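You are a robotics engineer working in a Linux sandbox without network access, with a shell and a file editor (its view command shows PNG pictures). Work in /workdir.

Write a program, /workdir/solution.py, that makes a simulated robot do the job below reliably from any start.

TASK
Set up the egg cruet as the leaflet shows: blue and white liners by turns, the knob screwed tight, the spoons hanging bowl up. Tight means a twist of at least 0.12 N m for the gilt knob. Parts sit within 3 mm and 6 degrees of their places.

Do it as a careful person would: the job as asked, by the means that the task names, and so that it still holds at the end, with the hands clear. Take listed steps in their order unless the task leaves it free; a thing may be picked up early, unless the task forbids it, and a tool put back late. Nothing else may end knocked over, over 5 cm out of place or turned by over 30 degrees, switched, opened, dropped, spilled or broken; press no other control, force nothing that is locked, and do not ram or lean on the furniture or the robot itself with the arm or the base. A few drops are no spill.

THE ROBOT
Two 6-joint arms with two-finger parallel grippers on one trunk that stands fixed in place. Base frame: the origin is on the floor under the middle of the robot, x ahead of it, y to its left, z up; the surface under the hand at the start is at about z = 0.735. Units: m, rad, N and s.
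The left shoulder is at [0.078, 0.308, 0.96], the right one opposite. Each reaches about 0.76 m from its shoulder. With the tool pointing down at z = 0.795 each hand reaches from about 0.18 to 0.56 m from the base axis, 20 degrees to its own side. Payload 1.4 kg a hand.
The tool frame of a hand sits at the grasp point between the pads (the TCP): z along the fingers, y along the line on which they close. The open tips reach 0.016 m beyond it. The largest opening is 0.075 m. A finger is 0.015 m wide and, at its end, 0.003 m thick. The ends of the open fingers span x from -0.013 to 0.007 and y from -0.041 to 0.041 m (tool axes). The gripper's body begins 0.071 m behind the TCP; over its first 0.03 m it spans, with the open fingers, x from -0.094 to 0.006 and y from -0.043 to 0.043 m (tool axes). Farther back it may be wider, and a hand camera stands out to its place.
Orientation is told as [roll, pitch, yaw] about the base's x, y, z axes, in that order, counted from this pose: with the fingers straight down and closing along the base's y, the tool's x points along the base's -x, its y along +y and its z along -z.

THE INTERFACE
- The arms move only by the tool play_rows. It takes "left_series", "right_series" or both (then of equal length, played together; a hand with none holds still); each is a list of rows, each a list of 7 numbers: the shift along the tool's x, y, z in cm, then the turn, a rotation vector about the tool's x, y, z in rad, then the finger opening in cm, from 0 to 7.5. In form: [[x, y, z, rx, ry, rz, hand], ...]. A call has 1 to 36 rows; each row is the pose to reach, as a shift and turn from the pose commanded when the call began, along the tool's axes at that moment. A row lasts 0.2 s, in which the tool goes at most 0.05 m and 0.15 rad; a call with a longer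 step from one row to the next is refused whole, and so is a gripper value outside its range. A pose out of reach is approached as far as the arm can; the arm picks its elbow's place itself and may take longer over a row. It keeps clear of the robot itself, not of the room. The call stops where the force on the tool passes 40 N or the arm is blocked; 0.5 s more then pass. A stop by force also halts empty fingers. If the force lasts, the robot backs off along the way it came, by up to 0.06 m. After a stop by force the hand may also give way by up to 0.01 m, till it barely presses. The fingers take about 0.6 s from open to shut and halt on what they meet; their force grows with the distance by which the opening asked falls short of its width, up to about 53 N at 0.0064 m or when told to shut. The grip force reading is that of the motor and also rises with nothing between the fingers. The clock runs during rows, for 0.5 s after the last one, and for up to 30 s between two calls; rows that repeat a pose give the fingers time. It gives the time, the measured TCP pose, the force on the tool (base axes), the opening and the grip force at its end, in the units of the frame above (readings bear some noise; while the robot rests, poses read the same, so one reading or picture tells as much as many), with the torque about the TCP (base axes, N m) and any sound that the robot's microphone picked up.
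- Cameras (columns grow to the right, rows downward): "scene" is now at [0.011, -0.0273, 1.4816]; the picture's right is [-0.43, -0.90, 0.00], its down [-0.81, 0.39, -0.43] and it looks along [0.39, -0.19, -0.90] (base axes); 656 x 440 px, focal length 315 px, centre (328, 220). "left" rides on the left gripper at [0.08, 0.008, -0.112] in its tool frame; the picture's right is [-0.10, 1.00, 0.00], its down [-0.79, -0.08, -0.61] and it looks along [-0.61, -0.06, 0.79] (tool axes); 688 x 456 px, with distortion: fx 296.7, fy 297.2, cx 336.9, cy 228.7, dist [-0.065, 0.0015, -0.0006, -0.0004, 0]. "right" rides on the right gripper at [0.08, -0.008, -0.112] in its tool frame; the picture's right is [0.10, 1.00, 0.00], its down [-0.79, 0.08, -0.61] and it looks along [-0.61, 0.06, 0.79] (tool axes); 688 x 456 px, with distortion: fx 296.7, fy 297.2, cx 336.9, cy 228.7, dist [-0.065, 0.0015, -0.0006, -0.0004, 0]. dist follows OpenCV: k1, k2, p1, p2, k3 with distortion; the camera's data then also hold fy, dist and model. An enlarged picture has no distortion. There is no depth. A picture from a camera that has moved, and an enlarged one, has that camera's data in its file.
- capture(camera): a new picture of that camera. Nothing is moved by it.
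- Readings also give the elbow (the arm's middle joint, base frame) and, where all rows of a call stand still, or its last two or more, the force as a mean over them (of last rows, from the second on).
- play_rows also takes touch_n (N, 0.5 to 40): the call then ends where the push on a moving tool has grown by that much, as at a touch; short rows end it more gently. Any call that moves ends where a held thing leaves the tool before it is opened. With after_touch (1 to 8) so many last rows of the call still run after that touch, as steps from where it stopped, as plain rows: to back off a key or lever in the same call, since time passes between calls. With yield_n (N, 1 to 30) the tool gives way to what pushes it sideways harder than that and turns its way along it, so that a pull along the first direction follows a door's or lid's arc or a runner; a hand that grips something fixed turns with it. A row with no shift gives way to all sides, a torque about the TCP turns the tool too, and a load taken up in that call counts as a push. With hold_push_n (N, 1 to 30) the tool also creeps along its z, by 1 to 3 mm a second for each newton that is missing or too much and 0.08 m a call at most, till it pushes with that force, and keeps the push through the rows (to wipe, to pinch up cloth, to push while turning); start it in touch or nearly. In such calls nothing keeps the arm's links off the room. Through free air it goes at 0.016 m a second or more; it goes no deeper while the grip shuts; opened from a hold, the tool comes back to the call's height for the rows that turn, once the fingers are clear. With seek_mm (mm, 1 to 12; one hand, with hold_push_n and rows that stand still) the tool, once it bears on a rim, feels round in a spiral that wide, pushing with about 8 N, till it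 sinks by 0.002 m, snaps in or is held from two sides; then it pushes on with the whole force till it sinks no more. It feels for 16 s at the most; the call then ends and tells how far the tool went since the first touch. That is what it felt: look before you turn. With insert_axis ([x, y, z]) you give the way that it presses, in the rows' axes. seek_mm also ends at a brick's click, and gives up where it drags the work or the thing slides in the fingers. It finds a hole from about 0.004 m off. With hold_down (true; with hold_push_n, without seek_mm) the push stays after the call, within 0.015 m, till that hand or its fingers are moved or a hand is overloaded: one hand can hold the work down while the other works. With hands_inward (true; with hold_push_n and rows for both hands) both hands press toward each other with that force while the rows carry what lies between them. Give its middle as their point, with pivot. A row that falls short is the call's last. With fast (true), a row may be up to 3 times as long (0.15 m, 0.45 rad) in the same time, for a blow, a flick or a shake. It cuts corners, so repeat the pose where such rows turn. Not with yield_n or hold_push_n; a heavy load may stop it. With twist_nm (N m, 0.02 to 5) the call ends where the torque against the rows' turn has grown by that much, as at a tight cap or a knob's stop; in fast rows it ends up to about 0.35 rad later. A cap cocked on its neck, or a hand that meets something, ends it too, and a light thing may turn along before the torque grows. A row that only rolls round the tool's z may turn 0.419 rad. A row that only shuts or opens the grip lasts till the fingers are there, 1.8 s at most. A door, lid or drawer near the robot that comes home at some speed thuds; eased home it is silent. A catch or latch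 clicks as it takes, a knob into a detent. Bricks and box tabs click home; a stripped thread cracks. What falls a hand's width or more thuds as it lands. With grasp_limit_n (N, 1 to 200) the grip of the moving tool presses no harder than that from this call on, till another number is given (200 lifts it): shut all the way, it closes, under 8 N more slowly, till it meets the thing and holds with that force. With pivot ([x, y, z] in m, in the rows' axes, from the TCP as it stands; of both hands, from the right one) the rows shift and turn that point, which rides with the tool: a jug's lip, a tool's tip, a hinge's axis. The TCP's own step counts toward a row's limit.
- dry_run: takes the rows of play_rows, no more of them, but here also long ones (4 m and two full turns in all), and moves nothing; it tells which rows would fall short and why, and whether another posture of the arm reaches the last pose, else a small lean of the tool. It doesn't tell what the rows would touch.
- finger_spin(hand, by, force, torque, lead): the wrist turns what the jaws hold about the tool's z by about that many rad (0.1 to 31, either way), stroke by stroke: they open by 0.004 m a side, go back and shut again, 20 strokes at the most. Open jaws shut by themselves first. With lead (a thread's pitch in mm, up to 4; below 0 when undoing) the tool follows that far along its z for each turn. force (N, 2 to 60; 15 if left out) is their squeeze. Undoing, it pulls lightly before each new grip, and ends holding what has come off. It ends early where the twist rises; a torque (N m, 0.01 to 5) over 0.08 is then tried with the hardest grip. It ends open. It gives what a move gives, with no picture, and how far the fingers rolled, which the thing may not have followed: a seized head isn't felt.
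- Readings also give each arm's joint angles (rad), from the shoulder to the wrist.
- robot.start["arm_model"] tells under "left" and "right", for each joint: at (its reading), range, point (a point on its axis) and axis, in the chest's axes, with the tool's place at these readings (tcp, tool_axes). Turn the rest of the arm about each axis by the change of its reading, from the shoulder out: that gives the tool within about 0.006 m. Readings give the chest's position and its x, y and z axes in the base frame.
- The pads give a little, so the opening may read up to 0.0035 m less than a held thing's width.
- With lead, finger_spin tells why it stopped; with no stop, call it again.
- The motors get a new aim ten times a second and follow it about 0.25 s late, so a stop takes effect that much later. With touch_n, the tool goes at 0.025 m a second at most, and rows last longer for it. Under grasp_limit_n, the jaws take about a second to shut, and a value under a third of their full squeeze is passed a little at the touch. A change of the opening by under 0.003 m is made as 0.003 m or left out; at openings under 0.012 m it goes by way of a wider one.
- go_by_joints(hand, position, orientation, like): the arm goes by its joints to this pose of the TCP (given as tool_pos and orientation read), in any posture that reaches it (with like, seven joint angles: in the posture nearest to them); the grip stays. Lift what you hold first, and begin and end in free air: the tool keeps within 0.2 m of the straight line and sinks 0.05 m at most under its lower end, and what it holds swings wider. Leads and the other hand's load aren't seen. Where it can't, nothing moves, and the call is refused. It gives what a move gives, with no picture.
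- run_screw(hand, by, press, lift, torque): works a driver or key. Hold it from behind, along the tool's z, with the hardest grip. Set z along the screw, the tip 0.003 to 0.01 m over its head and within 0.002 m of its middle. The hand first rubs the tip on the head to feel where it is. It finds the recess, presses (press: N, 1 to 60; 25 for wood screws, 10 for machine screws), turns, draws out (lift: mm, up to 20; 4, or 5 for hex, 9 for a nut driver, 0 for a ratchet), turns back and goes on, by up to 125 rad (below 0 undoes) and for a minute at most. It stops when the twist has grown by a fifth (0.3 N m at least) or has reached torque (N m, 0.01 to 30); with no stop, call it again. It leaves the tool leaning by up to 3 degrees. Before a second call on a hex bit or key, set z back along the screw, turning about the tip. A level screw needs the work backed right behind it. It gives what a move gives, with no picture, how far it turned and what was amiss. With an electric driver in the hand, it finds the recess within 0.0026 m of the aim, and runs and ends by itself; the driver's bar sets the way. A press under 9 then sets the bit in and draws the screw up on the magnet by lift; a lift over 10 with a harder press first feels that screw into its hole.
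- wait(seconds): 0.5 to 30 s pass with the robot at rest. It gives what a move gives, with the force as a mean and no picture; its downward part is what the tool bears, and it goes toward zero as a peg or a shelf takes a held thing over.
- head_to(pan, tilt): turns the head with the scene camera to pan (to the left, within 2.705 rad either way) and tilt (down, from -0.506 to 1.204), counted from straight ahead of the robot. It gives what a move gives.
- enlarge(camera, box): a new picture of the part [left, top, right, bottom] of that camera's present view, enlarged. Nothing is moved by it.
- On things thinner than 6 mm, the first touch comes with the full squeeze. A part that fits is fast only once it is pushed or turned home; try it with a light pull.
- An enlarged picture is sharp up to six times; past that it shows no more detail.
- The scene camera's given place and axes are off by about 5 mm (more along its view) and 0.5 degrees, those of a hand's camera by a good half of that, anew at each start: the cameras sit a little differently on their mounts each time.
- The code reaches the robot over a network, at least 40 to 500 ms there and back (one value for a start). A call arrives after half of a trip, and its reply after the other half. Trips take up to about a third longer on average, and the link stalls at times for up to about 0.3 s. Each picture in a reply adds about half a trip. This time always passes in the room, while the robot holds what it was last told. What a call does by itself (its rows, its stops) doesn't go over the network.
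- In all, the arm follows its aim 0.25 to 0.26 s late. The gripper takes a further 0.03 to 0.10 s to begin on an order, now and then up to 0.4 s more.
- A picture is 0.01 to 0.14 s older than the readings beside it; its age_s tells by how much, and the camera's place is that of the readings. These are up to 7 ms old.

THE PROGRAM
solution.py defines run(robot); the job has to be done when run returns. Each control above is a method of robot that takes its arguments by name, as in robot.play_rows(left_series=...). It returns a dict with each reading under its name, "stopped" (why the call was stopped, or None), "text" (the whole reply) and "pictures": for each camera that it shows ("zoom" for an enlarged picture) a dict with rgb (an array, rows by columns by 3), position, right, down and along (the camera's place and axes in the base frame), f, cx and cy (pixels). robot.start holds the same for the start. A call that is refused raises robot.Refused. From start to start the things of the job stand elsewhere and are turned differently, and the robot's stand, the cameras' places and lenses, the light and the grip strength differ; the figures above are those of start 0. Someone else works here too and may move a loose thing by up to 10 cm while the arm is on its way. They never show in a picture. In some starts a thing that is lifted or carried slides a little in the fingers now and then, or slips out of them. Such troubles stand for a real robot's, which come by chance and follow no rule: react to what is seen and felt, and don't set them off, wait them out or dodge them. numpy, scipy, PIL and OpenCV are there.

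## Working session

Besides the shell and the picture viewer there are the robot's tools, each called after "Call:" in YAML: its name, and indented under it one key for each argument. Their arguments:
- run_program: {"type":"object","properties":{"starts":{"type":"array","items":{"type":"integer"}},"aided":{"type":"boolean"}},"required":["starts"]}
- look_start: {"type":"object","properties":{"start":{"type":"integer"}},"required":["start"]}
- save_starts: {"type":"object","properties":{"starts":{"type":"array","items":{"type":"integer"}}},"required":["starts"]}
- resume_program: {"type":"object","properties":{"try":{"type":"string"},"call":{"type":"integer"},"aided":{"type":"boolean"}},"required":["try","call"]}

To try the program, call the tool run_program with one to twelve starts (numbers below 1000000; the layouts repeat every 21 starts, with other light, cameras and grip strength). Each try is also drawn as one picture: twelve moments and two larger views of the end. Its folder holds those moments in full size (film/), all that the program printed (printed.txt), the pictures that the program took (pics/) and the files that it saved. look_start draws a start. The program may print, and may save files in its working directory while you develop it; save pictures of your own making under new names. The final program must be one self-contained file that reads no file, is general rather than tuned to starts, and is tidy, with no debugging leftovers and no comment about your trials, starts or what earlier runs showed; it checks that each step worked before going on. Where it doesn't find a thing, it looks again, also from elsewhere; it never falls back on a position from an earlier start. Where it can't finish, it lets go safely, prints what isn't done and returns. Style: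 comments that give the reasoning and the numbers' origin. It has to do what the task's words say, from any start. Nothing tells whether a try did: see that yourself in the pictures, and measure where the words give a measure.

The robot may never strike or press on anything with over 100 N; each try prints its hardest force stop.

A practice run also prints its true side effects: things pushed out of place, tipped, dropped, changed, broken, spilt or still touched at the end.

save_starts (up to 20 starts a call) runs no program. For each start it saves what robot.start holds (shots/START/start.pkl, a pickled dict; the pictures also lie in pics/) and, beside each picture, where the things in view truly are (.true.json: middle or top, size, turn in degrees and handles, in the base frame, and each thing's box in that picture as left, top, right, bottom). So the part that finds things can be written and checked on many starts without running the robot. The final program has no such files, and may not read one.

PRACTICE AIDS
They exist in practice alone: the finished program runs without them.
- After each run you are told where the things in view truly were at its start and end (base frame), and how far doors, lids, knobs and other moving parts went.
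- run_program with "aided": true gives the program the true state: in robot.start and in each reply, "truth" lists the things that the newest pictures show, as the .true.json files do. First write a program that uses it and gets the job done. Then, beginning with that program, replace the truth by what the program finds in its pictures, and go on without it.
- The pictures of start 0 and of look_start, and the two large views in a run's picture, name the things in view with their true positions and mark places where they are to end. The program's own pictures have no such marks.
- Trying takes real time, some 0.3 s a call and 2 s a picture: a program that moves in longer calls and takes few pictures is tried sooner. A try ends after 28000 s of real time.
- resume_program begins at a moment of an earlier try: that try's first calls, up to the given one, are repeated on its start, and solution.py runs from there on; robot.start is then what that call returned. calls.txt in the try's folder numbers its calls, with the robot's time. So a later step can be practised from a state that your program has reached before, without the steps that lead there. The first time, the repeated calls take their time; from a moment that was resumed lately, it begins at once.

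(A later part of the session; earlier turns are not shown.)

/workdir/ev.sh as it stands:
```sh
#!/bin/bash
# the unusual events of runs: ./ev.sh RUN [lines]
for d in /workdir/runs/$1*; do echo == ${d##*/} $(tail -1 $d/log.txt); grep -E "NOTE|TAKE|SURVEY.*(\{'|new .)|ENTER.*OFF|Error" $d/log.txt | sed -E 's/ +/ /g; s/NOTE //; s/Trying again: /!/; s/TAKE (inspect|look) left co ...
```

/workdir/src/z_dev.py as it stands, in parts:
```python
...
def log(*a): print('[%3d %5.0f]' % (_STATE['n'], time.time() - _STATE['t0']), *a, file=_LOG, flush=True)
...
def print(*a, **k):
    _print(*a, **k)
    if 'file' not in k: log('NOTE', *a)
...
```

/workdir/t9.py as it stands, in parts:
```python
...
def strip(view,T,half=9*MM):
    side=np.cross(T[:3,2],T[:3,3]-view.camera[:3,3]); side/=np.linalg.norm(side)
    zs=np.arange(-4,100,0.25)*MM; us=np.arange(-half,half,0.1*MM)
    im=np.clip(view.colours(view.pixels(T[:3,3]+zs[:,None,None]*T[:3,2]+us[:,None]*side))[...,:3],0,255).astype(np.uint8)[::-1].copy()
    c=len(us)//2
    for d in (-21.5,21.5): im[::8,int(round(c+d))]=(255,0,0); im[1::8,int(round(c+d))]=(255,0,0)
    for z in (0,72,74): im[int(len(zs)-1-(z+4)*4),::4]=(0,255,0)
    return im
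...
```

```bash
cd /workdir; for s in 10 12 18 3 4; do echo == $s; grep CHECK runs/031_start$s/log.txt | sed -E 's/ +/ /g' | paste - - | awk '{n=NF; old=$n; for(i=1;i<n;i++) if($i=="[" && i>3 || (i>3 && $i ~ /^\[[0-9]+$/ && $(i+2)=="CHECK")) {new=$(i-1)}; printf "%s %s %s new %s old %s r %.2f\n",$1,$4,$5,new,old,(old>0?new/old:0)}' | awk '$NF<0.85' | head -30; grep -c CHECK runs/031_start$s/log.txt; done
```

```text
== 10
[746 blue liner new liner old 0.83 r 0.00
[746 white liner new 0.47 old 0.93 r 0.51
28
== 12
[420 blue liner new liner old 0.89 r 0.00
[420 white liner new liner old 0.97 r 0.00
20
== 18
8
== 3
[534 blue liner new liner old 0.81 r 0.00
12
== 4
[125 blue liner new liner old 0.91 r 0.00
[327 white liner new liner old 0.95 r 0.00
[494 blue liner new liner old 0.88 r 0.00
[494 white liner new liner old 0.94 r 0.00
[611 white liner new liner old 0.89 r 0.00
[785 blue liner new liner old 0.85 r 0.00
[785 white liner new liner old 0.92 r 0.00
[1375 blue liner new liner old 0.87 r 0.00
[1394 cup [ new cup old 0.59 r 0.00
[1413 cup [ new cup old 0.59 r 0.00
[1432 cup [ new cup old 0.59 r 0.00
[1451 cup [ new cup old 0.59 r 0.00
[1470 cup [ new cup old 0.59 r 0.00
[1489 cup [ new cup old 0.59 r 0.00
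[1561 cup [ new cup old 0.59 r 0.00
[1618 cup [ new cup old 0.59 r 0.00
[1669 cup [ new cup old 0.59 r 0.00
[1721 cup [ new cup old 0.59 r 0.00
[1772 cup [ new cup old 0.59 r 0.00
42
```

```bash
cd /workdir; cat > chk.py <<'E'
import re,sys,glob
for d in sorted(glob.glob('runs/%s_*'%sys.argv[1])):
    L=[l for l in open(d+'/log.txt') if 'CHECK' in l]
    for a,b in zip(L[::2],L[1::2]):
        n=re.match(r'\[ *(\d+)',a).group(1); t=a.split('CHECK')[1].strip()
        new=float(a.split()[-1]); old=float(b.split()[-1])
        print(d[5:],n,re.sub(r'\.\d','',t[:-5]),new,old,'%.2f'%(new/max(old,.01)))
E
python chk.py 031; for s in 18 3 4; do ./ev.sh 031_start$s 200 | cut -c1-130 | awk 'NR>14' | grep -v "traces\|look x\|looked round, missing {'" | head -60; done
```

```text
031_start10 268 spoon [549 262 741] t0 y-0 0.76 0.71 1.07
031_start10 385 spoon [549 262 741] t0 y-0 0.74 0.73 1.01
031_start10 469 blue liner [487  -8.  780] t0 y60 0.88 0.89 0.99
031_start10 469 white liner [487 -86.  780] t0 y46 0.95 0.95 1.00
031_start10 746 spoon [549  62 741] t0 y-0 0.69 0.69 1.00
031_start10 746 spoon [549 112 741] t0 y-0 0.65 0.72 0.90
031_start10 746 spoon [549 262 741] t0 y-0 0.74 0.74 1.00
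031_start10 746 blue liner [487  -8.  780] t0 y60 0.86 0.87 0.99
031_start10 746 blue liner [ 419 -124  780] t0 y29 0.42 0.83 0.51
031_start10 746 blue liner [352.   -7 780] t0 y-30 0.86 0.85 1.01
031_start10 746 white liner [419  31 780] t0 y-64 0.93 0.44 2.11
031_start10 746 white liner [352.  -85 780] t0 y30 0.47 0.93 0.51
031_start10 746 white liner [487 -86.  780] t0 y46 0.97 0.95 1.02
031_start10 924 blue liner [487  -8.  780] t0 y60 0.86 0.89 0.97
031_start12 227 spoon [452  17 747] t0 y1 0.87 0.9 0.97
031_start12 337 spoon [450 167 747] t0 y1 0.69 0.77 0.90
031_start12 420 blue liner [ 390 -104.   787] t0 y-105 0.84 0.89 0.94
031_start12 420 white liner [ 391 -182.   787] t0 y76 0.95 0.97 0.98
031_start12 476 white liner [322 -65 787] t0 y-59 0.92 0.45 2.04
031_start12 489 white liner [322 -65 787] t0 y-59 0.91 0.45 2.02
031_start12 502 white liner [322 -65 787] t0 y-59 0.91 0.45 2.02
031_start12 516 white liner [322 -65 787] t0 y-59 0.92 0.45 2.04
031_start12 529 white liner [322 -65 787] t0 y-59 0.91 0.45 2.02
031_start12 565 white liner [322 -65 787] t0 y-59 0.91 0.45 2.02
031_start18 427 blue liner [438  28 784] t0 y-91 0.87 0.86 1.01
031_start18 427 white liner [437 -49 784] t0 y74 0.92 0.96 0.96
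031_start18 660 blue liner [369 -87 784] t0 y-76 0.83 0.8 1.04
031_start18 955 blue liner [438  28 784] t0 y-91 0.85 0.86 0.99
031_start3 185 spoon [502 104 744] t0 y0 0.71 0.84 0.85
031_start3 409 blue liner [440 -16 784] t0 y0 0.48 0.48 1.00
031_start3 409 white liner [440 -94 784] t0 y15 0.94 0.95 0.99
031_start3 534 blue liner [ 373 -133  784] t0 y60 0.8 0.81 0.99
031_start3 534 blue liner [440 -16 784] t0 y0 0.44 0.49 0.90
031_start3 860 blue liner [442.  -17 785] t0 y-0 0.88 0.89 0.99
031_start4 125 blue liner [ 488 -479  745] t0 y-0 0.91 0.91 1.00
031_start4 186 blue liner [465 -13 745] t0 y-0 0.86 0.9 0.96
031_start4 210 blue liner [465 -13 745] t0 y-0 0.9 0.86 1.05
031_start4 327 white liner [ 510 -354  746] t0 y0 0.89 0.95 0.94
031_start4 494 blue liner [ 490 -166  789. ] t0 y-71 0.83 0.88 0.94
031_start4 494 white liner [ 489 -244  789. ] t0 y-1 0.89 0.94 0.95
031_start4 611 white liner [ 489 -244  789. ] t0 y-1 0.92 0.89 1.03
031_start4 785 blue liner [ 421 -283  789. ] t0 y-15 0.85 0.85 1.00
031_start4 785 white liner [ 489 -244  789. ] t0 y-1 0.44 0.92 0.48
031_start4 1375 blue liner [ 490 -166  789. ] t0 y-71 0.43 0.87 0.49
031_start4 1394 cup [ 490 -166  765. ] t0 y-30 0.61 0.59 1.03
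031_start4 1413 cup [ 490 -166  765. ] t0 y-30 0.61 0.59 1.03
031_start4 1432 cup [ 490 -166  765. ] t0 y-30 0.62 0.59 1.05
031_start4 1451 cup [ 490 -166  765. ] t0 y-30 0.61 0.59 1.03
031_start4 1470 cup [ 490 -166  765. ] t0 y-30 0.62 0.59 1.05
031_start4 1489 cup [ 490 -166  765. ] t0 y-30 0.61 0.59 1.03
031_start4 1561 cup [ 490 -166  765. ] t0 y-30 0.6 0.59 1.02
031_start4 1618 cup [ 490 -166  765. ] t0 y-30 0.62 0.59 1.05
031_start4 1669 cup [ 490 -166  765. ] t0 y-30 0.61 0.59 1.03
031_start4 1721 cup [ 490 -166  765. ] t0 y-30 0.62 0.59 1.05
031_start4 1772 cup [ 490 -166  765. ] t0 y-30 0.61 0.59 1.03
457  {} new knob[ 569 -146 753] t82 y-140
457 inspect [ 553 -160 757]
463 inspected knob [ 567 -147 754] t75 y-134
468  {} new knob[ 567 -147 754] t75 y-134
468 TAKE knob right cost 2 [ 567 -147 754] t75 y-134 turn 180 pitch 60 RELAY
474 put down
487  {} new knob[ 292 -167 753 ] t86 y-90
487 inspect [ 293 -190 754]
493 inspected knob [ 289 -167 758] t80 y-90
498  {} new knob[ 289 -167 758] t80 y-90
498 TAKE knob right cost 0 [ 289 -167 758] t80 y-90 turn 0 pitch 45 seat
511 !the knob has turned in the fingers.
666 DROP spoon low [501 153 814] t2 y-1
676 inspect [389 141 769]
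682 inspected spoon [481 147 743] t87 y113
687  {} new spoon[481 147 743] t87 y113
770 DROP spoon way [499 86 822] t1 y17
783 inspect [449 79 769]
789 !no spoon is where one seemed to be.
800 inspect [410 48 769]
806 !no spoon is where one seemed to be.
817 inspect [524 103 769]
823 !no spoon is where one seemed to be.
858 looked round, missing {} loose spoon[395 143 748] t84 y2
863  {} new spoon[395 143 748] t84 y2
863 inspect [464 151 755]
869 !no spoon is where one seemed to be.
902 looked round, missing {} loose spoon[439 27 746] t90 y153
907  {} new spoon[439 27 746] t90 y153
907 inspect [479 84 746]
913 inspected spoon [421 50 760] t98 y-159
918  {} new spoon[421 50 760] t98 y-159
977 missed
991 missed
1021 !no hand can bring the spoon to its place.
1025 !no hand can bring the spoon to its place.
1029 !no hand can bring the spoon to its place.
1033 !no hand can bring the spoon to its place.
1037 !no hand can bring the spoon to its place.
1041 !no hand can bring the spoon to its place.
1045 !no hand can bring the spoon to its place.
1049 Not finished: no hand can bring the spoon to its place.
1049 Not in place: 2 x spoon
437 inspect [ 375 -295 762]
443 inspected knob [ 357 -280 754] t76 y-46
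448  {} new knob[ 357 -280 754] t76 y-46
448 TAKE knob right cost 0 [ 357 -280 754] t76 y-46 turn 0 pitch 45 seat
455 DROP knob way [ 379 -237 805] t58 y-10
465 inspect [ 459 -261 770]
471 inspected knob [ 485 -267 757] t75 y180
476  {} new knob[ 485 -267 757] t75 y180
476 TAKE knob right cost 2 [ 485 -267 757] t75 y180 turn 180 pitch 80 RELAY
482 put down
493  {} new knob[ 377 -293 755] t85 y-91
493 inspect [ 377 -315 757]
499 inspected knob [ 372 -292 761] t89 y-106
504  {} new knob[ 372 -292 761] t89 y-106
504 TAKE knob right cost 0 [ 372 -292 761] t89 y-106 turn 0 pitch 55 seat
656 DROP spoon low [495 310 808] t1 y-0
666 inspect [417 228 770]
672 inspected spoon [470 311 740] t87 y-120
677  {} new spoon[470 311 740] t87 y-120
759 DROP spoon way [487 104 851] t3 y8
772 inspect [458 35 770]
778 inspected spoon [482 113 754] t93 y129
783  {} new spoon[482 113 754] t93 y129
860 TAKE spoon left cost 2 [470 311 740] t87 y-120 turn 0 pitch 50 seat
867 DROP spoon way [454 248 785] t70 y167
882 inspect [411 171 770]
888 inspected spoon [436 258 742] t87 y-78
893  {} new spoon[436 258 742] t87 y-78
893 TAKE spoon left cost 4 [436 258 742] t87 y-78 turn 0 pitch 85 RELAY
899 put down
915 inspect [311 131 770]
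921 inspected spoon [257 74 747] t86 y116
926  {} new spoon[257 74 747] t86 y116
926 TAKE spoon left cost 4 [257 74 747] t86 y116 turn 0 pitch 85 RELAY
932 put down
948 inspect [372 236 770]
954 inspected spoon [375 155 743] t86 y153
959  {} new spoon[375 155 743] t86 y153
959 TAKE spoon left cost 3 [375 155 743] t86 y153 turn 0 pitch 50 seat
998 !no hand can bring the spoon to its place.
1002 !no hand can bring the spoon to its place.
1006 !no hand can bring the spoon to its place.
1010 !no hand can bring the spoon to its place.
1014 !no hand can bring the spoon to its place.
1018 !no hand can bring the spoon to its place.
1022 !no hand can bring the spoon to its place.
1026 Not finished: no hand can bring the spoon to its place.
1026 Not in place: 1 x spoon
433  {} new ring[ 626 -473 747 ] t6 y-4
433 TAKE ring right cost 0 [ 626 -473 747 ] t6 y-4 turn 0 pitch 40 seat
440 !the ring is held fast.
450  {} new ring[ 627 -472 746] t6 y1
450 TAKE ring right cost 0 [ 627 -472 746] t6 y1 turn -30 pitch 40 seat
458 DROP ring way [ 599 -383 827] t6 y17
471  {} new ring[ 595 -380 750] t0 y17
494 inspect [ 536 -532 772]
500 inspected knob [ 531 -531 756] t0 y180
505  {} new knob[ 531 -531 756] t0 y180
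513 DROP knob way [ 535 -412 829] t0 y-166
524  {} new knob[ 537 -412 749 ] t3 y-0
524 inspect [ 538 -414 771]
530 inspected knob [ 534 -412 753] t0 y180
535  {} new knob[ 534 -412 753] t0 y180
556 missed
571 missed
587 missed
791 DROP spoon low [553 -97 817 ] t0 y-16
801  {} new spoon[553 -96 748] t0 y-16
824 missed
877 missed
893 missed
933 DROP spoon way [550 108 874] t1 y15
945 inspect [443 110 774]
951 !no spoon is where one seemed to be.
961 inspect [494 109 774]
967 !no spoon is where one seemed to be.
977 inspect [581 109 774]
983 !no spoon is where one seemed to be.
993 inspect [ 222 -755 774]
999 !no spoon is where one seemed to be.
1041 looked round, missing {} loose spoon[ 610 -292 751] t84 y89
1046  {} new spoon[ 610 -292 751] t84 y89
1046 inspect [ 603 -225 758]
1052 !no spoon is where one seemed to be.
1062 inspect [ 222 -755 774]
1068 !no spoon is where one seemed to be.
1110 looked round, missing {} loose spoon[ 612 -111 751] t87 y-100
1115  {} new spoon[ 612 -111 751] t87 y-100
1115 inspect [ 608 -180 755]
1121 !no spoon is where one seemed to be.
1131 inspect [ 222 -755 774]
1137 !no spoon is where one seemed to be.
1185 looked round, missing {} loose spoon[ 610 -292 751] t83 y89
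1190  {} new spoon[ 610 -292 751] t83 y89
1190 inspect [ 602 -225 759]
1196 !no spoon is where one seemed to be.
1206 inspect [ 222 -736 774]
1212 !no spoon is where one seemed to be.
1366 DROP spoon way [ 471 -188 923] t12 y40
1381 inspect [ 602 -225 759]
1387 !no blue liner is where one seemed to be.
1400 inspect [ 530 -185 774]
1406 !no blue liner is where one seemed to be.
1419 inspect [ 395 -154 774]
1425 !no blue liner is where one seemed to be.
1438 inspect [ 482 -170 774]
1444 !no blue liner is where one seemed to be.
1457 inspect [581 53 774]
```

```bash
cd /workdir; cat src/c_vision.py
```

```text
# ---------------------------------------------------------------- finding shapes in pictures

def camera_of(picture):
    axes = np.c_[picture["right"], picture["down"], picture["along"]]
    return pose(picture["position"], turn(rotvec(axes)))


class View:
    """A picture without distortion and the pose of its camera (x right, y down, z along)."""

    BINS = 16  # directions of an edge that the coarse search tells apart

    def __init__(self, picture, camera):
        self.camera, self.f = camera, picture["f"]
        self.centre = np.array([picture["cx"], picture["cy"]]) - 0.5
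        self.size = np.array(picture["rgb"].shape[1::-1])
        rgb = cv2.GaussianBlur(picture["rgb"].astype(np.float32), (0, 0), 0.8)
        r, g, b = cv2.split(rgb)
        # Gilt swallows blue, whatever it mirrors; so does wood, but that is redder.
        gilt = np.maximum(0.55 * (g - b - 0.7 * np.maximum(r - g, 0)) / (g + b + 20), -0.02)
        self.layers = np.dstack([rgb, cv2.GaussianBlur(gilt, (0, 0), 0.8)])
        self.maps = {}

    def pixels(self, points):
        seen = carry(inv(self.camera), points)
        return self.centre + self.f * seen[..., :2] / np.maximum(seen[..., 2:], 0.01)

    def pixels_per_metre(self, point):
        return self.f / max(carry(inv(self.camera), point)[2], 0.01)

    def on_level(self, pixels, z):
        """Where the pixels' rays meet the level z."""
        slopes = (np.atleast_2d(pixels) - self.centre) / self.f
        rays = np.c_[slopes, np.ones(len(slopes))] @ self.camera[:3, :3].T
        return self.camera[:3, 3] + rays * (z - self.camera[2, 3]) / rays[:, 2:]

    def colours(self, pixels):
        return cv2.remap(self.layers, np.float32(pixels), None, cv2.INTER_LINEAR,
                         borderMode=cv2.BORDER_REPLICATE)

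    @staticmethod
    def strength(change, brightness, tint):
        """How clear an edge is, from the layers' change over two pixels outward. The factors
        make a faint but sure edge of either kind come out near 0.1."""
        if tint == GILT:
            return -4.5 * change[..., 3]
        size = np.sqrt(np.einsum("...i,...i", change[..., :3], change[..., :3]) / 3)
        if tint == DARK:
            size = size * (change[..., :3].max(-1) > 0)
        return size / (brightness + 20)

    def edge_map(self, tint, slack):
        """For each direction and pixel, in percent: is there such an edge within `slack` pixels? Speckle
        and glitter have edges everywhere, so half of the neighbourhood's mean is taken off."""
        if (tint, slack) not in self.maps:
            dx, dy = (cv2.Sobel(self.layers, -1, *order, scale=0.25) for order in ((1, 0), (0, 1)))
            brightness = cv2.blur(self.layers[..., 1], (9, 9))
            count = self.BINS // 2 if tint == PLAIN else self.BINS
            raw = [self.strength(np.float32(np.cos(a)) * dx + np.float32(np.sin(a)) * dy,
                                 brightness, tint)
                   for a in np.arange(count) * 2 * np.pi / self.BINS]
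            maps = []
            for k, across in enumerate(raw):
                clear = np.maximum(across - np.abs(raw[(k + self.BINS // 4) % count]), 0)
                clear = cv2.dilate(clear / (clear + 0.1), np.ones((2 * slack + 1,) * 2))
                maps.append(clear - 0.5 * cv2.blur(clear, (8 * slack + 9,) * 2))
            self.maps[tint, slack] = np.int8(np.round(100 * np.array(maps)))
        return self.maps[tint, slack]

    def nearest_edges(self, pixels, normals, tints, reach):
        """Searches `reach` pixels either way along each normal. Gives the distance to the best
        edge there, near ones being preferred, and its strength."""
        step = max(0.5, reach / 16)
        offsets = np.arange(-np.ceil(reach / step) - 1, np.ceil(reach / step) + 2) * step
        line, wide = pixels[:, None] + offsets[:, None] * normals[:, None], max(1, step)
        outer, inner = (self.colours(line + s * wide * normals[:, None]) for s in (1, -1))
        brightness = outer[..., :3].mean((1, 2))[:, None]
        edge = np.zeros(line.shape[:2])
        for tint in np.unique(tints):
            rows = tints == tint
            edge[rows] = self.strength((outer - inner)[rows], brightness[rows], tint)
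        before, here, after = edge[:, :-2], edge[:, 1:-1], edge[:, 2:]
        peaks = np.where((here > before) & (here >= after), np.maximum(here, 0), 0)
        best = np.argmax(peaks / (peaks + 0.2) * np.exp(-0.7 * (offsets[1:-1] / reach) ** 2), 1)
        before, here, after, peaks = (v[np.arange(len(best)), best]
                                      for v in (before, here, after, peaks))
        between = 0.5 * (before - after) / np.minimum(before - 2 * here + after, -1e-9)
        return offsets[1:-1][best] + step * np.clip(between, -0.5, 0.5), peaks

    def outline(self, shape, T, others=(), spacing=2.0 * MM):
        """The shape's edge points that are in sight (in its own frame), their outward normals in
        the picture, and their tints. `others` are (solid, pose) pairs that may hide them."""
        eye, found = self.camera[:3, 3], []
        for solid, place in shape.at(T):
            points, runs, outs = solid.edges(carry(inv(place), eye), spacing, tilt_of(T) > 40 * DEG)
            outs = outs @ inv(place)[:3, :3]
            found.append(np.c_[carry(place, points), runs @ place[:3, :3].T,
                               outs / np.linalg.norm(outs, axis=1, keepdims=True),
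                               np.full(len(points), solid.tint)])
        found = np.vstack(found)
        pixels = self.pixels(found[:, :3])
        found = found[np.all((pixels > 3) & (pixels < self.size - 4), axis=1)]
        lifted = found[:, :3] + 0.7 * MM * found[:, 6:9]  # off the surface, or it would hide itself
        found = found[~self.covered(lifted, shape.at(T) + list(others))]
        points, runs, outs, tints = np.split(found, [3, 6, 9], axis=1)
        pixels = self.pixels(points)
        normals = (self.pixels(points + 1e-4 * runs) - pixels)[:, ::-1] * [1, -1]
        normals /= np.linalg.norm(normals, axis=1, keepdims=True) + 1e-12
        normals[np.sum(normals * (self.pixels(points + 1e-4 * outs) - pixels), 1) < 0] *= -1
        return carry(inv(T), points), normals, tints[:, 0].astype(int)

    def covered(self, points, others):
        """Which of the points are hidden by any of the (solid, pose) pairs."""
        hidden = np.zeros(len(points), bool)
        for solid, place in others:
            hidden |= solid.hides(carry(inv(place), points), carry(inv(place), self.camera[:3, 3]))
        return hidden

    def clarity(self, shape, T, others):
        """How well the picture's edges run along the shape's outline (1 at best), in the direction where
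        they do so least. Speckle has edges in all directions, and a table's edge in one only."""
        points, normals, _ = self.outline(shape, T, others)
        dx, dy = (cv2.Sobel(self.layers[..., :3], -1, *order, scale=0.25) for order in ((1, 0), (0, 1)))
        column, row = np.round(self.pixels(carry(T, points))).astype(int).T
        xx, xy, yy, brightness = (cv2.GaussianBlur(image.mean(2), (0, 0), 1.5)[row, column]
                                  for image in (dx * dx, dx * dy, dy * dy, self.layers[..., :3]))
        x, y = normals.T
        agreement = ((xx - yy) * (x * x - y * y) + 4 * xy * x * y) / (xx + yy + (0.03 * (brightness + 20)) ** 2)
        return eigvalsh((normals.T * agreement) @ normals, normals.T @ normals + 2 * np.eye(2))[0]

    def differs(self, earlier, points):
        """Which of the points (in rows and columns) look different in an earlier picture from the same
        place. Grain alone makes a difference of 0.025 at the most."""
        now, then = (view.colours(view.pixels(points))[..., :3] for view in (self, earlier))
        return np.abs(now - then).max(2) > 0.04 * ((now + then).mean(2) + 40)

    def has_changed(self, earlier, shape, T):
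        return self.differs(earlier, carry(T, shape.cloud[None, ::5])).mean() > 0.25

    def gilt_cover(self, points):
        """The area that the points cover on gilt, less that which they cover elsewhere."""
        cell = 2 * MM * self.pixels_per_metre(points.mean(0))
        cells = np.unique(np.round(self.pixels(points) / cell), axis=0)
        return np.sign(self.colours(cells[None] * cell)[0, :, 3] - 0.06).sum() * (cell / self.f) ** 2

    def scan(self, shape, T, shifts, stride, others=()):
        """A coarse score for the shape at T moved by each of the shifts, which lie stride apart."""
        points, normals, tints = self.outline(shape, T, others, spacing=4 * MM)
        if len(points) < 8:
            return np.zeros(len(shifts))
        chosen = np.unique(np.linspace(0, len(points) - 1, 120).astype(int))
        points, normals, tints = points[chosen], normals[chosen], tints[chosen]
        seen = (np.float32(carry(inv(self.camera) @ T, points)).T[:, None]
                + np.float32(shifts @ self.camera[:3, :3]).T[..., None])
        column, row = (np.clip(seen[i] / seen[2] * np.float32(self.f) + np.float32(self.centre[i])
                               + 0.5, 0, self.size[i] - 1).astype(np.int32) for i in (0, 1))
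        bins = np.round(np.arctan2(*normals.T[::-1]) * self.BINS / (2 * np.pi)).astype(int)
        slack = 2 ** int(np.log2(max(0.6 * stride * self.pixels_per_metre(T[:3, 3]), 1)))
        total = 0
        for tint in np.unique(tints):
            maps, own = self.edge_map(tint, slack), tints == tint
            total = total + maps[bins[own] % len(maps), row[:, own], column[:, own]].sum(1)
        return total / (100 * len(points))


Match = namedtuple("Match", "pose score doubt")  # score: 0 to 1; doubt: the pose's covariance


def doubt(shift, tilt, axes=np.eye(3), lever=np.zeros(3)):
    """The covariance of a pose from its spreads along and about the given axes. The turns are
    about a point from which `lever` leads to the pose's origin."""
    spread = np.kron(np.eye(2), axes) * np.r_[np.broadcast_to(shift, 3), np.broadcast_to(tilt, 3)]
    spread[:3] += np.cross(spread[3:].T, lever).T
    return spread @ spread.T


def fit(sights, shape, T, reach, expected, spread):
    """Moves the shape from T till its edges lie on those in the pictures. `sights` are pairs of a
    view and the solids that may hide the shape in it. The search starts `reach` (m) wide and
    narrows; what the pictures leave open is settled by the expected pose and its covariance."""
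    prior, rounds = inv(spread), max(0, int(np.ceil(np.log(reach / shape.grain) / np.log(1.5))))
    for round_, reach in enumerate(reach / 1.5 ** np.minimum(np.arange(rounds + 2), rounds)):
        if round_ % 3 == 0:
            outlines = [view.outline(shape, T, others) for view, others in sights]
        slopes, gaps, weights, widths, scores = [], [], [], [], []
        for (view, _), (points, normals, tints) in zip(sights, outlines):
            if len(points) < 8:
                continue
            points = carry(T, points)
            pixels, seen = view.pixels(points), carry(inv(view.camera), points)
            width = max(1.5, reach * view.f / seen[:, 2].mean())
            gap, strength = view.nearest_edges(pixels, normals, tints, width)
            push = np.c_[normals, -np.sum(normals * seen[:, :2], 1) / seen[:, 2]]
            push = (push * view.f / seen[:, 2:]) @ view.camera[:3, :3].T
            slopes.append(np.c_[push, np.cross(points - T[:3, 3], push)])
            gaps.append(gap)
            weights.append(strength ** 2 / (strength ** 2 + 0.06 ** 2))
            widths.append(np.full(len(gap), 0.4 * width))
            scores.append(weights[-1] * (np.abs(gap) < 0.7 * width))
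        if not slopes:
            return Match(T, 0.0, spread)
        slope, gap, weight, width = map(np.concatenate, (slopes, gaps, weights, widths))
        change, off = np.zeros(6), difference(expected, T)
        for _ in range(3):  # neighbouring points err alike, so each counts as a quarter only
            trust = 0.25 * weight / (width ** 2 + (gap - slope @ change) ** 2)
            normal = slope.T @ (slope * trust[:, None]) + prior
            change = np.linalg.solve(normal, slope.T @ (trust * gap) + prior @ off)
        T = nudged(T, change)
    scores = np.concatenate(scores)  # a handful of points may match anything
    return Match(T, float(scores.sum() / max(len(scores), 30)), inv(normal))


def peaks_of(places, scores, count, apart):
    """The indices of the best scores whose places are at least `apart` from each other."""
    chosen, scores = [], np.array(scores, float)
    while len(chosen) < count and scores.max(initial=0) > 0:
        chosen.append(int(np.argmax(scores)))
        scores[np.linalg.norm(places - places[chosen[-1]], axis=1) < apart] = 0
    return chosen


def lattice(stride, *half_widths):
    axes = [np.arange(-int(half / stride), int(half / stride) + 1) * stride for half in half_widths]
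    return np.stack(np.meshgrid(*axes), -1).reshape(-1, len(axes))


def locate_from(sights, shape, guesses, window, spread, tries=3):
    """The best match of the shape near any of the guessed poses; window holds the half widths of
    the search along x, y and z."""
    stride = max(1.5 * MM, max(window) / 20)
    shifts = lattice(stride, *window)
    scores = [sum(view.scan(shape, T, shifts, stride, others) for view, others in sights) for T in guesses]
    best = Match(guesses[0], 0.0, spread)
    starts = [(row[k], shifted(T, shifts[k])) for T, row in zip(guesses, scores)
              for k in peaks_of(shifts, row, tries, 2.5 * stride)]
    for _, T in sorted(starts, key=lambda start: -start[0])[:tries]:
        best = max(best, fit(sights, shape, T, 1.5 * stride, T, spread), key=lambda match: match.score)
    return best


def locate(view, shape, guesses, window, spread, others=(), tries=3):
    return locate_from([(view, others)], shape, guesses, window, spread, tries)


def tied(sights, shape, T, window):
    """Pictures from several places of a hand disagree by some mm. Searches each for the shape, which
    stays turned as at T. Gives the sights with their cameras shifted till they agree, and that pose."""
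    places = [locate(view, shape, [T], window, doubt(3 * MM, 0.002), others).pose[:3, 3] for view, others in sights]
    middle, sights = np.mean(places, 0), [(copy(view), others) for view, others in sights]
    for (view, _), place in zip(sights, places):
        view.camera = shifted(view.camera, middle - place)
    return sights, pose(middle, T[:3, :3])


def locate_part(view, shape, guesses, window, spread, others=(), tries=3):
    """As locate, with a second search for what a first one may miss: the turn of the ring's small holes."""
    match = locate(view, shape, guesses, window, spread, others, tries)
    if shape is not RING:
        return match
    guesses = match.pose @ spun(np.arange(-30, 30, 3) * DEG)
    return max(match, locate(view, shape, guesses, [3 * MM] * 3, spread, others, tries),
               key=lambda option: option.score)


def fit_across(first, second, shape, T, spread):
    """One picture tells little of a thing's distance and of its lean along the line of sight. A second
    one from the side is searched for just these two. Then the thing is fitted to both."""
    middle = carry(T, shape.middle)
    ray = unit(middle - first[0].camera[:3, 3])
    shifts = lattice(0.5 * MM, 20 * MM, 2 * MM) @ [ray, T[:3, 2]]
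    leans = [swung(T, middle, a * DEG * unit(np.cross(ray, T[:3, 2]))) for a in range(-40, 41)]
    scores = np.array([second[0].scan(shape, lean, shifts, 0.5 * MM, second[1]) for lean in leans])
    i, j = np.unravel_index(np.argmax(scores), scores.shape)
    T = shifted(leans[i], shifts[j])
    return fit([first, second], shape, T, 0.8 * MM, T, spread)._replace(score=scores.max())


def mosaic(pictures):
    """Joins enlargements of one view. Their borders fade into each other and so make no edges."""
    f = min(p["f"] for p in pictures)
    corners = np.array([(np.array([[0, 0], p["rgb"].shape[1::-1]]) - [p["cx"], p["cy"]]) * f / p["f"]
                        for p in pictures])
    centre = -corners[:, 0].min(0)
    size = tuple(np.ceil(corners[:, 1].max(0) + centre).astype(int))
    total = 0
    for p, (corner, _) in zip(pictures, corners):
        rows, columns = (np.minimum(np.arange(n), np.arange(n)[::-1]) + 1e-2 for n in p["rgb"].shape[:2])
        weight = np.float32(np.outer(rows, columns))[..., None]
        scale = f / p["f"]
        place = np.c_[scale * np.eye(2), corner + centre + 0.5 * scale - 0.5]
        total = total + cv2.warpAffine(np.dstack([p["rgb"] * weight, weight]), place, size)
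    return dict(pictures[0], rgb=total[..., :3] / (total[..., 3:] + 1e-9), f=f,
                cx=centre[0], cy=centre[1])
```

```bash
cd /workdir; cat src/b_shapes.py
```

```text
# ---------------------------------------------------------------- solids that shapes are made of

PLAIN, GILT, DARK = range(3)  # an edge is any change of colour, the end of gilt or the end of black


def along(a, b, spacing):
    """The middles of equal stretches from a to b, none longer than spacing."""
    count = int(np.ceil(np.linalg.norm(b - a) / spacing))
    return a + (np.arange(count)[:, None] + 0.5) / count * (b - a)


class Lathe:
    """A turned solid. Its section is listed as (r, z) in mm, from the axis round the outside and
    back. Pictures show the circles of the corners `rims`, the sides of the faces `flanks`, and the
    corners `contours` where they are on the silhouette. Gilt solids show their whole silhouette. The
    faces `undersides` mirror the table, and so have sides to be seen only while the solid lies."""

    CELL = 0.2 * MM

    def __init__(self, section, rims=(), flanks=(), contours=None, undersides=(), tint=PLAIN):
        self.section, self.undersides, self.tint = np.array(section, float) * MM, undersides, tint
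        run = np.diff(self.section, axis=0)
        self.normals = run[:, ::-1] * [1, -1] / np.linalg.norm(run, axis=1, keepdims=True)
        self.rims, self.flanks = rims, range(len(run)) if tint == GILT else flanks
        self.contours = contours or range(1, len(run) if tint == GILT else 0)
        self.low, self.high = self.section[:, 1].min(), self.section[:, 1].max()
        self.radius = self.section[:, 0].max()
        cells = np.round((self.section - [0, self.low]) / self.CELL).astype(np.int32)
        self.filled = cv2.fillPoly(np.zeros(cells.max(0)[::-1] + 2, np.uint8), [cells], 1)

    def surface(self, spacing):
        rings = np.vstack([along(a, b, spacing) for a, b in zip(self.section, self.section[1:])]
                          + [self.section])
        return np.vstack([polar(r, np.linspace(0, 2 * np.pi, int(7 * r / spacing) + 2), z)
                          for r, z in rings])

    def edges(self, eye, spacing, lying):
        """Points on the edges seen from eye, the edges' directions and the outward normals."""
        bearing, found = np.arctan2(eye[1], eye[0]), [np.zeros((0, 9))]
        for i in (*self.rims, *self.contours):
            (r, z), faces = self.section[i], self.normals[[i - 1, i % len(self.normals)]]
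            count = int(np.clip(2 * np.pi * r / spacing, 16, 160))
            angle = bearing + np.arange(count) * 2 * np.pi / count
            if i in self.contours:  # on the silhouette one face is turned to the eye, one away
                front = [np.sum(polar(a, angle, b) * (eye - polar(r, angle, z)), 1) > 0
                         for a, b in faces]
                angle = angle[front[0] != front[1]]
            out = faces.sum(0) / np.linalg.norm(faces.sum(0))
            found.append(np.c_[polar(r, angle, z), polar(1, angle + np.pi / 2),
                               polar(out[0], angle, out[1])])
        for i in (*self.flanks, *self.undersides * lying):
            a, b = self.normals[i]
            r, z = along(*self.section[i:i + 2], spacing).T
            cosine = (a * r + b * (z - eye[2])) / (a * flat(eye) + 1e-12)  # where sight grazes
            r, z, cosine = (v[np.abs(cosine) < 0.97] for v in (r, z, cosine))
            for angle in (bearing + np.arccos(cosine), bearing - np.arccos(cosine)):
                found.append(np.c_[polar(r, angle, z), polar(-b, angle, a), polar(a, angle, b)])
        return np.split(np.vstack(found), 3, axis=1)

    def hides(self, points, eye):
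        ray = eye - points
        with np.errstate(all="ignore"):  # the stretch of each ray inside the bounding cylinder
            ends = (np.array([[self.low], [self.high]]) - points[:, 2]) / ray[:, 2]
            middle = -np.sum(points[:, :2] * ray[:, :2], 1) / flat(ray) ** 2
            half = np.sqrt(middle ** 2 + (self.radius ** 2 - flat(points) ** 2) / flat(ray) ** 2)
            first = np.maximum(np.maximum(ends.min(0), middle - half), 0)
            last = np.minimum(np.minimum(ends.max(0), middle + half), 1)
        hidden = first < last
        steps = np.linspace(first[hidden], last[hidden], 40, axis=1)[..., None]
        inside = points[hidden, None] + steps * ray[hidden, None]
        hidden[hidden] = self.filled[np.round((inside[..., 2] - self.low) / self.CELL).astype(int),
                                     np.round(flat(inside) / self.CELL).astype(int)].any(1)
        return hidden


class Block:
    """A convex solid round the given corners (mm). Pictures show the `lines`: (from, to, outward)."""

    def __init__(self, corners, lines=(), tint=PLAIN):
        self.corners, self.tint = np.array(corners, float) * MM, tint
        self.hull = ConvexHull(self.corners)
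        self.lines = np.reshape(lines, (-1, 3, 3)) * [[MM], [MM], [1]]

    def surface(self, spacing):
        points = [self.corners]
        for a, b, c in self.corners[self.hull.simplices]:
            count = int(max(map(np.linalg.norm, (b - a, c - a, c - b))) / spacing) + 1
            i, j = np.tril_indices(count + 1)
            points.append(a + (np.outer(i, b - a) + np.outer(j, c - b)) / count)
        return np.vstack(points)

    def edges(self, eye, spacing, lying):
        found = [np.r_[point, b - a, out] for a, b, out in self.lines
                 for point in along(a, b, spacing)]
        return np.split(np.reshape(found, (-1, 9)), 3, axis=1)

    def hides(self, points, eye):
        normals, offsets = self.hull.equations[:, :3], self.hull.equations[:, 3]
        rise = (eye - points) @ normals.T + 1e-12
        crossing = -(points @ normals.T + offsets) / rise
        first = np.where(rise < 0, crossing, 0).max(1, initial=0)
        return first < np.where(rise > 0, crossing, 1).min(1, initial=1)


def box(xs, ys, zs):
    return [(x, y, z) for x in xs for y in ys for z in zs]


class Shape:
    """Solids, each with the (possibly stretching) transform that puts it in the shape's frame.
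    grain: how far the true outline may stray from theirs."""

    def __init__(self, name, pieces, grain=0.4 * MM):
        self.name, self.grain = name, grain
        self.pieces = [p if isinstance(p, tuple) else (p, np.eye(4)) for p in pieces]

    @cached_property
    def cloud(self):
        return self.surface(1.5 * MM)

    @cached_property
    def middle(self):
        return self.cloud.mean(0)

    def surface(self, spacing):
        points = np.vstack([carry(T, solid.surface(spacing)) for solid, T in self.pieces])
        return points[np.unique(np.round(points / (0.7 * spacing)), axis=0, return_index=True)[1]]

    def at(self, T):
        return [(solid, T @ place) for solid, place in self.pieces]


# ---------------------------------------------------------------- the things of the job
# All sizes are in mm, measured on pictures from several sides and rounded. Each thing's frame has
# its origin in the middle of its foot and z up its axis; the stand's origin is on top of its plate.

MAT, TABLE = -16 * MM, -24 * MM  # their heights, from the top of the plate
PEG_PLACES = [pose(polar(78 * MM, (30 + 60 * k) * DEG)) for k in range(6)]
HOLE_PLACES = list(spun(np.arange(6) * 60 * DEG) @ pose([-40 * MM, 0, 0]))  # x points inward

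PLATE = Lathe([(0, -16), (110.5, -16), (110.5, -8), (104, 1.2), (101, 0), (0, 0)], rims=[3])
POST = Lathe([(0, 0), (20, 0), (19, 3), (7, 13), (10, 35), (7, 72), (13, 83), (13, 85), (7, 85),
              (7, 91), (3, 91), (3, 101), (0, 101)])
PEG = Lathe([(0, 2), (3.5, 2), (3.5, 10.5), (2.5, 12), (0, 12)], contours=[2, 3], tint=GILT)
STAND = Shape("stand", [PLATE, POST] + [(PEG, place) for place in PEG_PLACES])

CUP = Shape("cup", [Lathe(
    [(0, 0), (18.2, 0), (18.2, 1.6), (10.5, 6), (7.5, 12), (7.5, 16.5), (13, 19), (18, 23),
     (21.6, 28), (21.6, 40.5), (22.6, 41.5), (22.6, 42.8), (19.4, 42.8), (19, 28), (0, 24)],
    rims=[2, 11, 12], flanks=[8], undersides=[2, 3, 4, 6, 7])])
LINER = Lathe([(0, 0), (17.2, 1.3), (17.9, 20.6), (20, 24.8), (20.6, 34.8), (18.2, 34.8), (16, 4),
               (0, 3)], rims=[1, 4, 5], flanks=[1, 2, 3])
BLUE_LINER, WHITE_LINER = Shape("blue liner", [LINER]), Shape("white liner", [LINER])

DISC = Lathe([(0, 0), (50, 0.9), (49.8, 5), (14, 5), (14, 18.8), (8.4, 18.8), (8.4, 6), (0, 6)],
             rims=[1, 2, 4, 5])
HOLE = Lathe([(0, 4), (3.4, 4), (3.4, 5), (0, 5)], rims=[2])
RING_DISC, RING_HOLES = Shape("ring", [DISC]), Shape("ring", [(HOLE, place) for place in HOLE_PLACES])
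RING = Shape("ring", RING_DISC.pieces + RING_HOLES.pieces)

BORE = Lathe([(0, 0), (3.4, 0), (3.4, 0.5), (0, 0.5)], rims=[1])
DOME = [(11.4, 17.9), (13.1, 21.3), (13.1, 32.6), (10.8, 36.6), (6.1, 39.1), (0, 40.7)]
KNOB = Shape("knob", [BORE, Lathe([(0, 0), (7, 0), (7.6, 0.9), (7.6, 13.9), *DOME], tint=GILT)],
             grain=0.9 * MM)  # it is fluted
# On the post the knob's stem stands before its own mirror image, so only the head has an outline.
KNOB_HEAD = Shape("knob", [Lathe([(0, 17.9), *DOME], tint=GILT)], KNOB.grain)

# The tip mirrors whatever lies behind it, so the outline is that of the stem and the collar.
HANDLE = Lathe([(0, 0), (2.4, 3.6), (2.4, 7.6), (2.15, 12), (2.15, 72), (6.25, 72), (6.25, 74),
                (2.55, 77.2), (2.55, 80.6), (0, 80.6)], rims=[6, 7], flanks=[1, 2, 3], contours=[5])
BOWL = Lathe([(0, 0), (3.9, 0.5), (7.2, 1.6), (9.4, 2.8), (11, 3.9), (11, 4.5), (0, 4.5)], tint=GILT)
SPOON = Shape("spoon", [HANDLE, (BOWL, pose(np.array([2.2, 0, 95.3]) * MM,  # a dish drawn out long
                                            [[0, 0, -1], [0, 1, 0], [1.43, 0, 0]]))])


def border(corners):
    """The sides of a flat face as lines of a Block."""
    corners = np.array(corners, float)
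    return [(a, b, a + b - 2 * corners.mean(0)) for a, b in zip(corners, np.roll(corners, 1, 0))]


SLOT_PLACES = [pose([0, (k - 2.5) * 50 * MM, 0]) for k in range(6)]
RACK = Shape("rack", [Block(
    box((-14, 14), (-139, 139), (0, 46)),
    border([(-14, -139, 46), (-14, 139, 46), (14, 139, 46), (14, -139, 46)])
    + [((-14, -139, 0), (-14, 139, 0), (-1, 0, 0))])]
    + [(HOLE, shifted(place, 41 * MM * UP)) for place in SLOT_PLACES])
FULL_RACK = Shape("rack", RACK.pieces + [piece for slot in SLOT_PLACES for piece in SPOON.at(slot)])
LEAFLET = Shape("leaflet", [(Block(
    box((0, 3), (-214, 214), (0, 303)),
    border([(0, -214, 0), (0, 214, 0), (0, 214, 303), (0, -214, 303)])),
    pose(rotation=turn([0, 40 * DEG, 0])))])

# The leaflet's steps, in its order. A seat is a pose on the stand and the depth over which the part
# slides onto it. The knob's seat is where its thread starts.
Seat = namedtuple("Seat", "shape place entry")
STEPS = [
    [Seat(CUP, place, 12 * MM) for place in PEG_PLACES],
    [Seat((BLUE_LINER, WHITE_LINER)[k % 2], shifted(place, 24 * MM * UP), 19 * MM)
     for k, place in enumerate(PEG_PLACES)],
    [Seat(RING, pose(85 * MM * UP), 16 * MM)],
    [Seat(KNOB, pose(97 * MM * UP), 5 * MM)],
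    [Seat(SPOON, shifted(place, 18 * MM * UP), 72 * MM) for place in HOLE_PLACES],
]
SEATS = sum(STEPS, [])
KIT = Counter(seat.shape for seat in SEATS)


# ---------------------------------------------------------------- the hand, in its tool frame

def finger(way):
    """One finger (way: 1 or -1 along y) with the jaws shut; its lines are the outline that the
    hand's camera sees round the tip."""
    corners = [(x, way * y, z) for z, back, thick in ((16, -5, 3), (0, -17, 5), (-12, -26, 7))
               for x in (back, 7) for y in (0, thick)]
    lines = [((3.6, 0, 14.9), (-5.5, 0, 14.4), (0, -1, 0)), ((-5.5, 0, 14.4), (-24.7, 0, -10), (0, -1, 0)),
             ((5, 0.3, 16.7), (5, 2.3, 16.7), (0, 0, 1)), ((7, 2.4, 13), (7, 6.2, -8), (0, 1, 0))]
    root = [(x, way * y, z) for z, back, thick in ((-12, -26, 7), (-58, -82, 30))
            for x in (back, 6) for y in (0, thick)]
    return Block(corners), Block(root), Block(box((0, 1), (0, 1), (-90, -91)), np.array(lines) * [1, way, 1], DARK)


FINGERS = {way: finger(way) for way in (1, -1)}
PALM = [Block(box((-94, 6), (-52, 52), (-100, -60))),
        (Lathe([(0, -260), (42, -260), (42, -190), (31, -170), (31, -100), (0, -100)]),
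         pose([-44 * MM, 0, 0])),  # the gripper's motor and the wrist, round the roll axis
        Block(box((-15, 70), (-18, 18), (-138, -112))),  # the camera's bracket
        Block(box((62, 114), (-30, 30), (-146, -100)))]  # the camera, on either hand


@cache
def hand_shape(millimetres):
    """The hand with its jaws open by so many mm."""
    return Shape("hand", PALM + [(block, pose([0, way * millimetres * MM / 2, 0]))
                                 for way in FINGERS for block in FINGERS[way][:2]])


def finger_lines(opening):
    return Shape("fingers", [(FINGERS[way][2], pose([0, way * opening / 2, 0])) for way in FINGERS])


# The robot's own deck and the foot of an arm, in the base frame.
DECK = Shape("deck", [Block(box((-100, 165), (-420, 420), (850, 860)))]
             + [(Lathe([(0, 860), (48, 860), (48, 1000), (0, 1000)]), pose([0.06, y, 0])) for y in (0.3, -0.3)])
```

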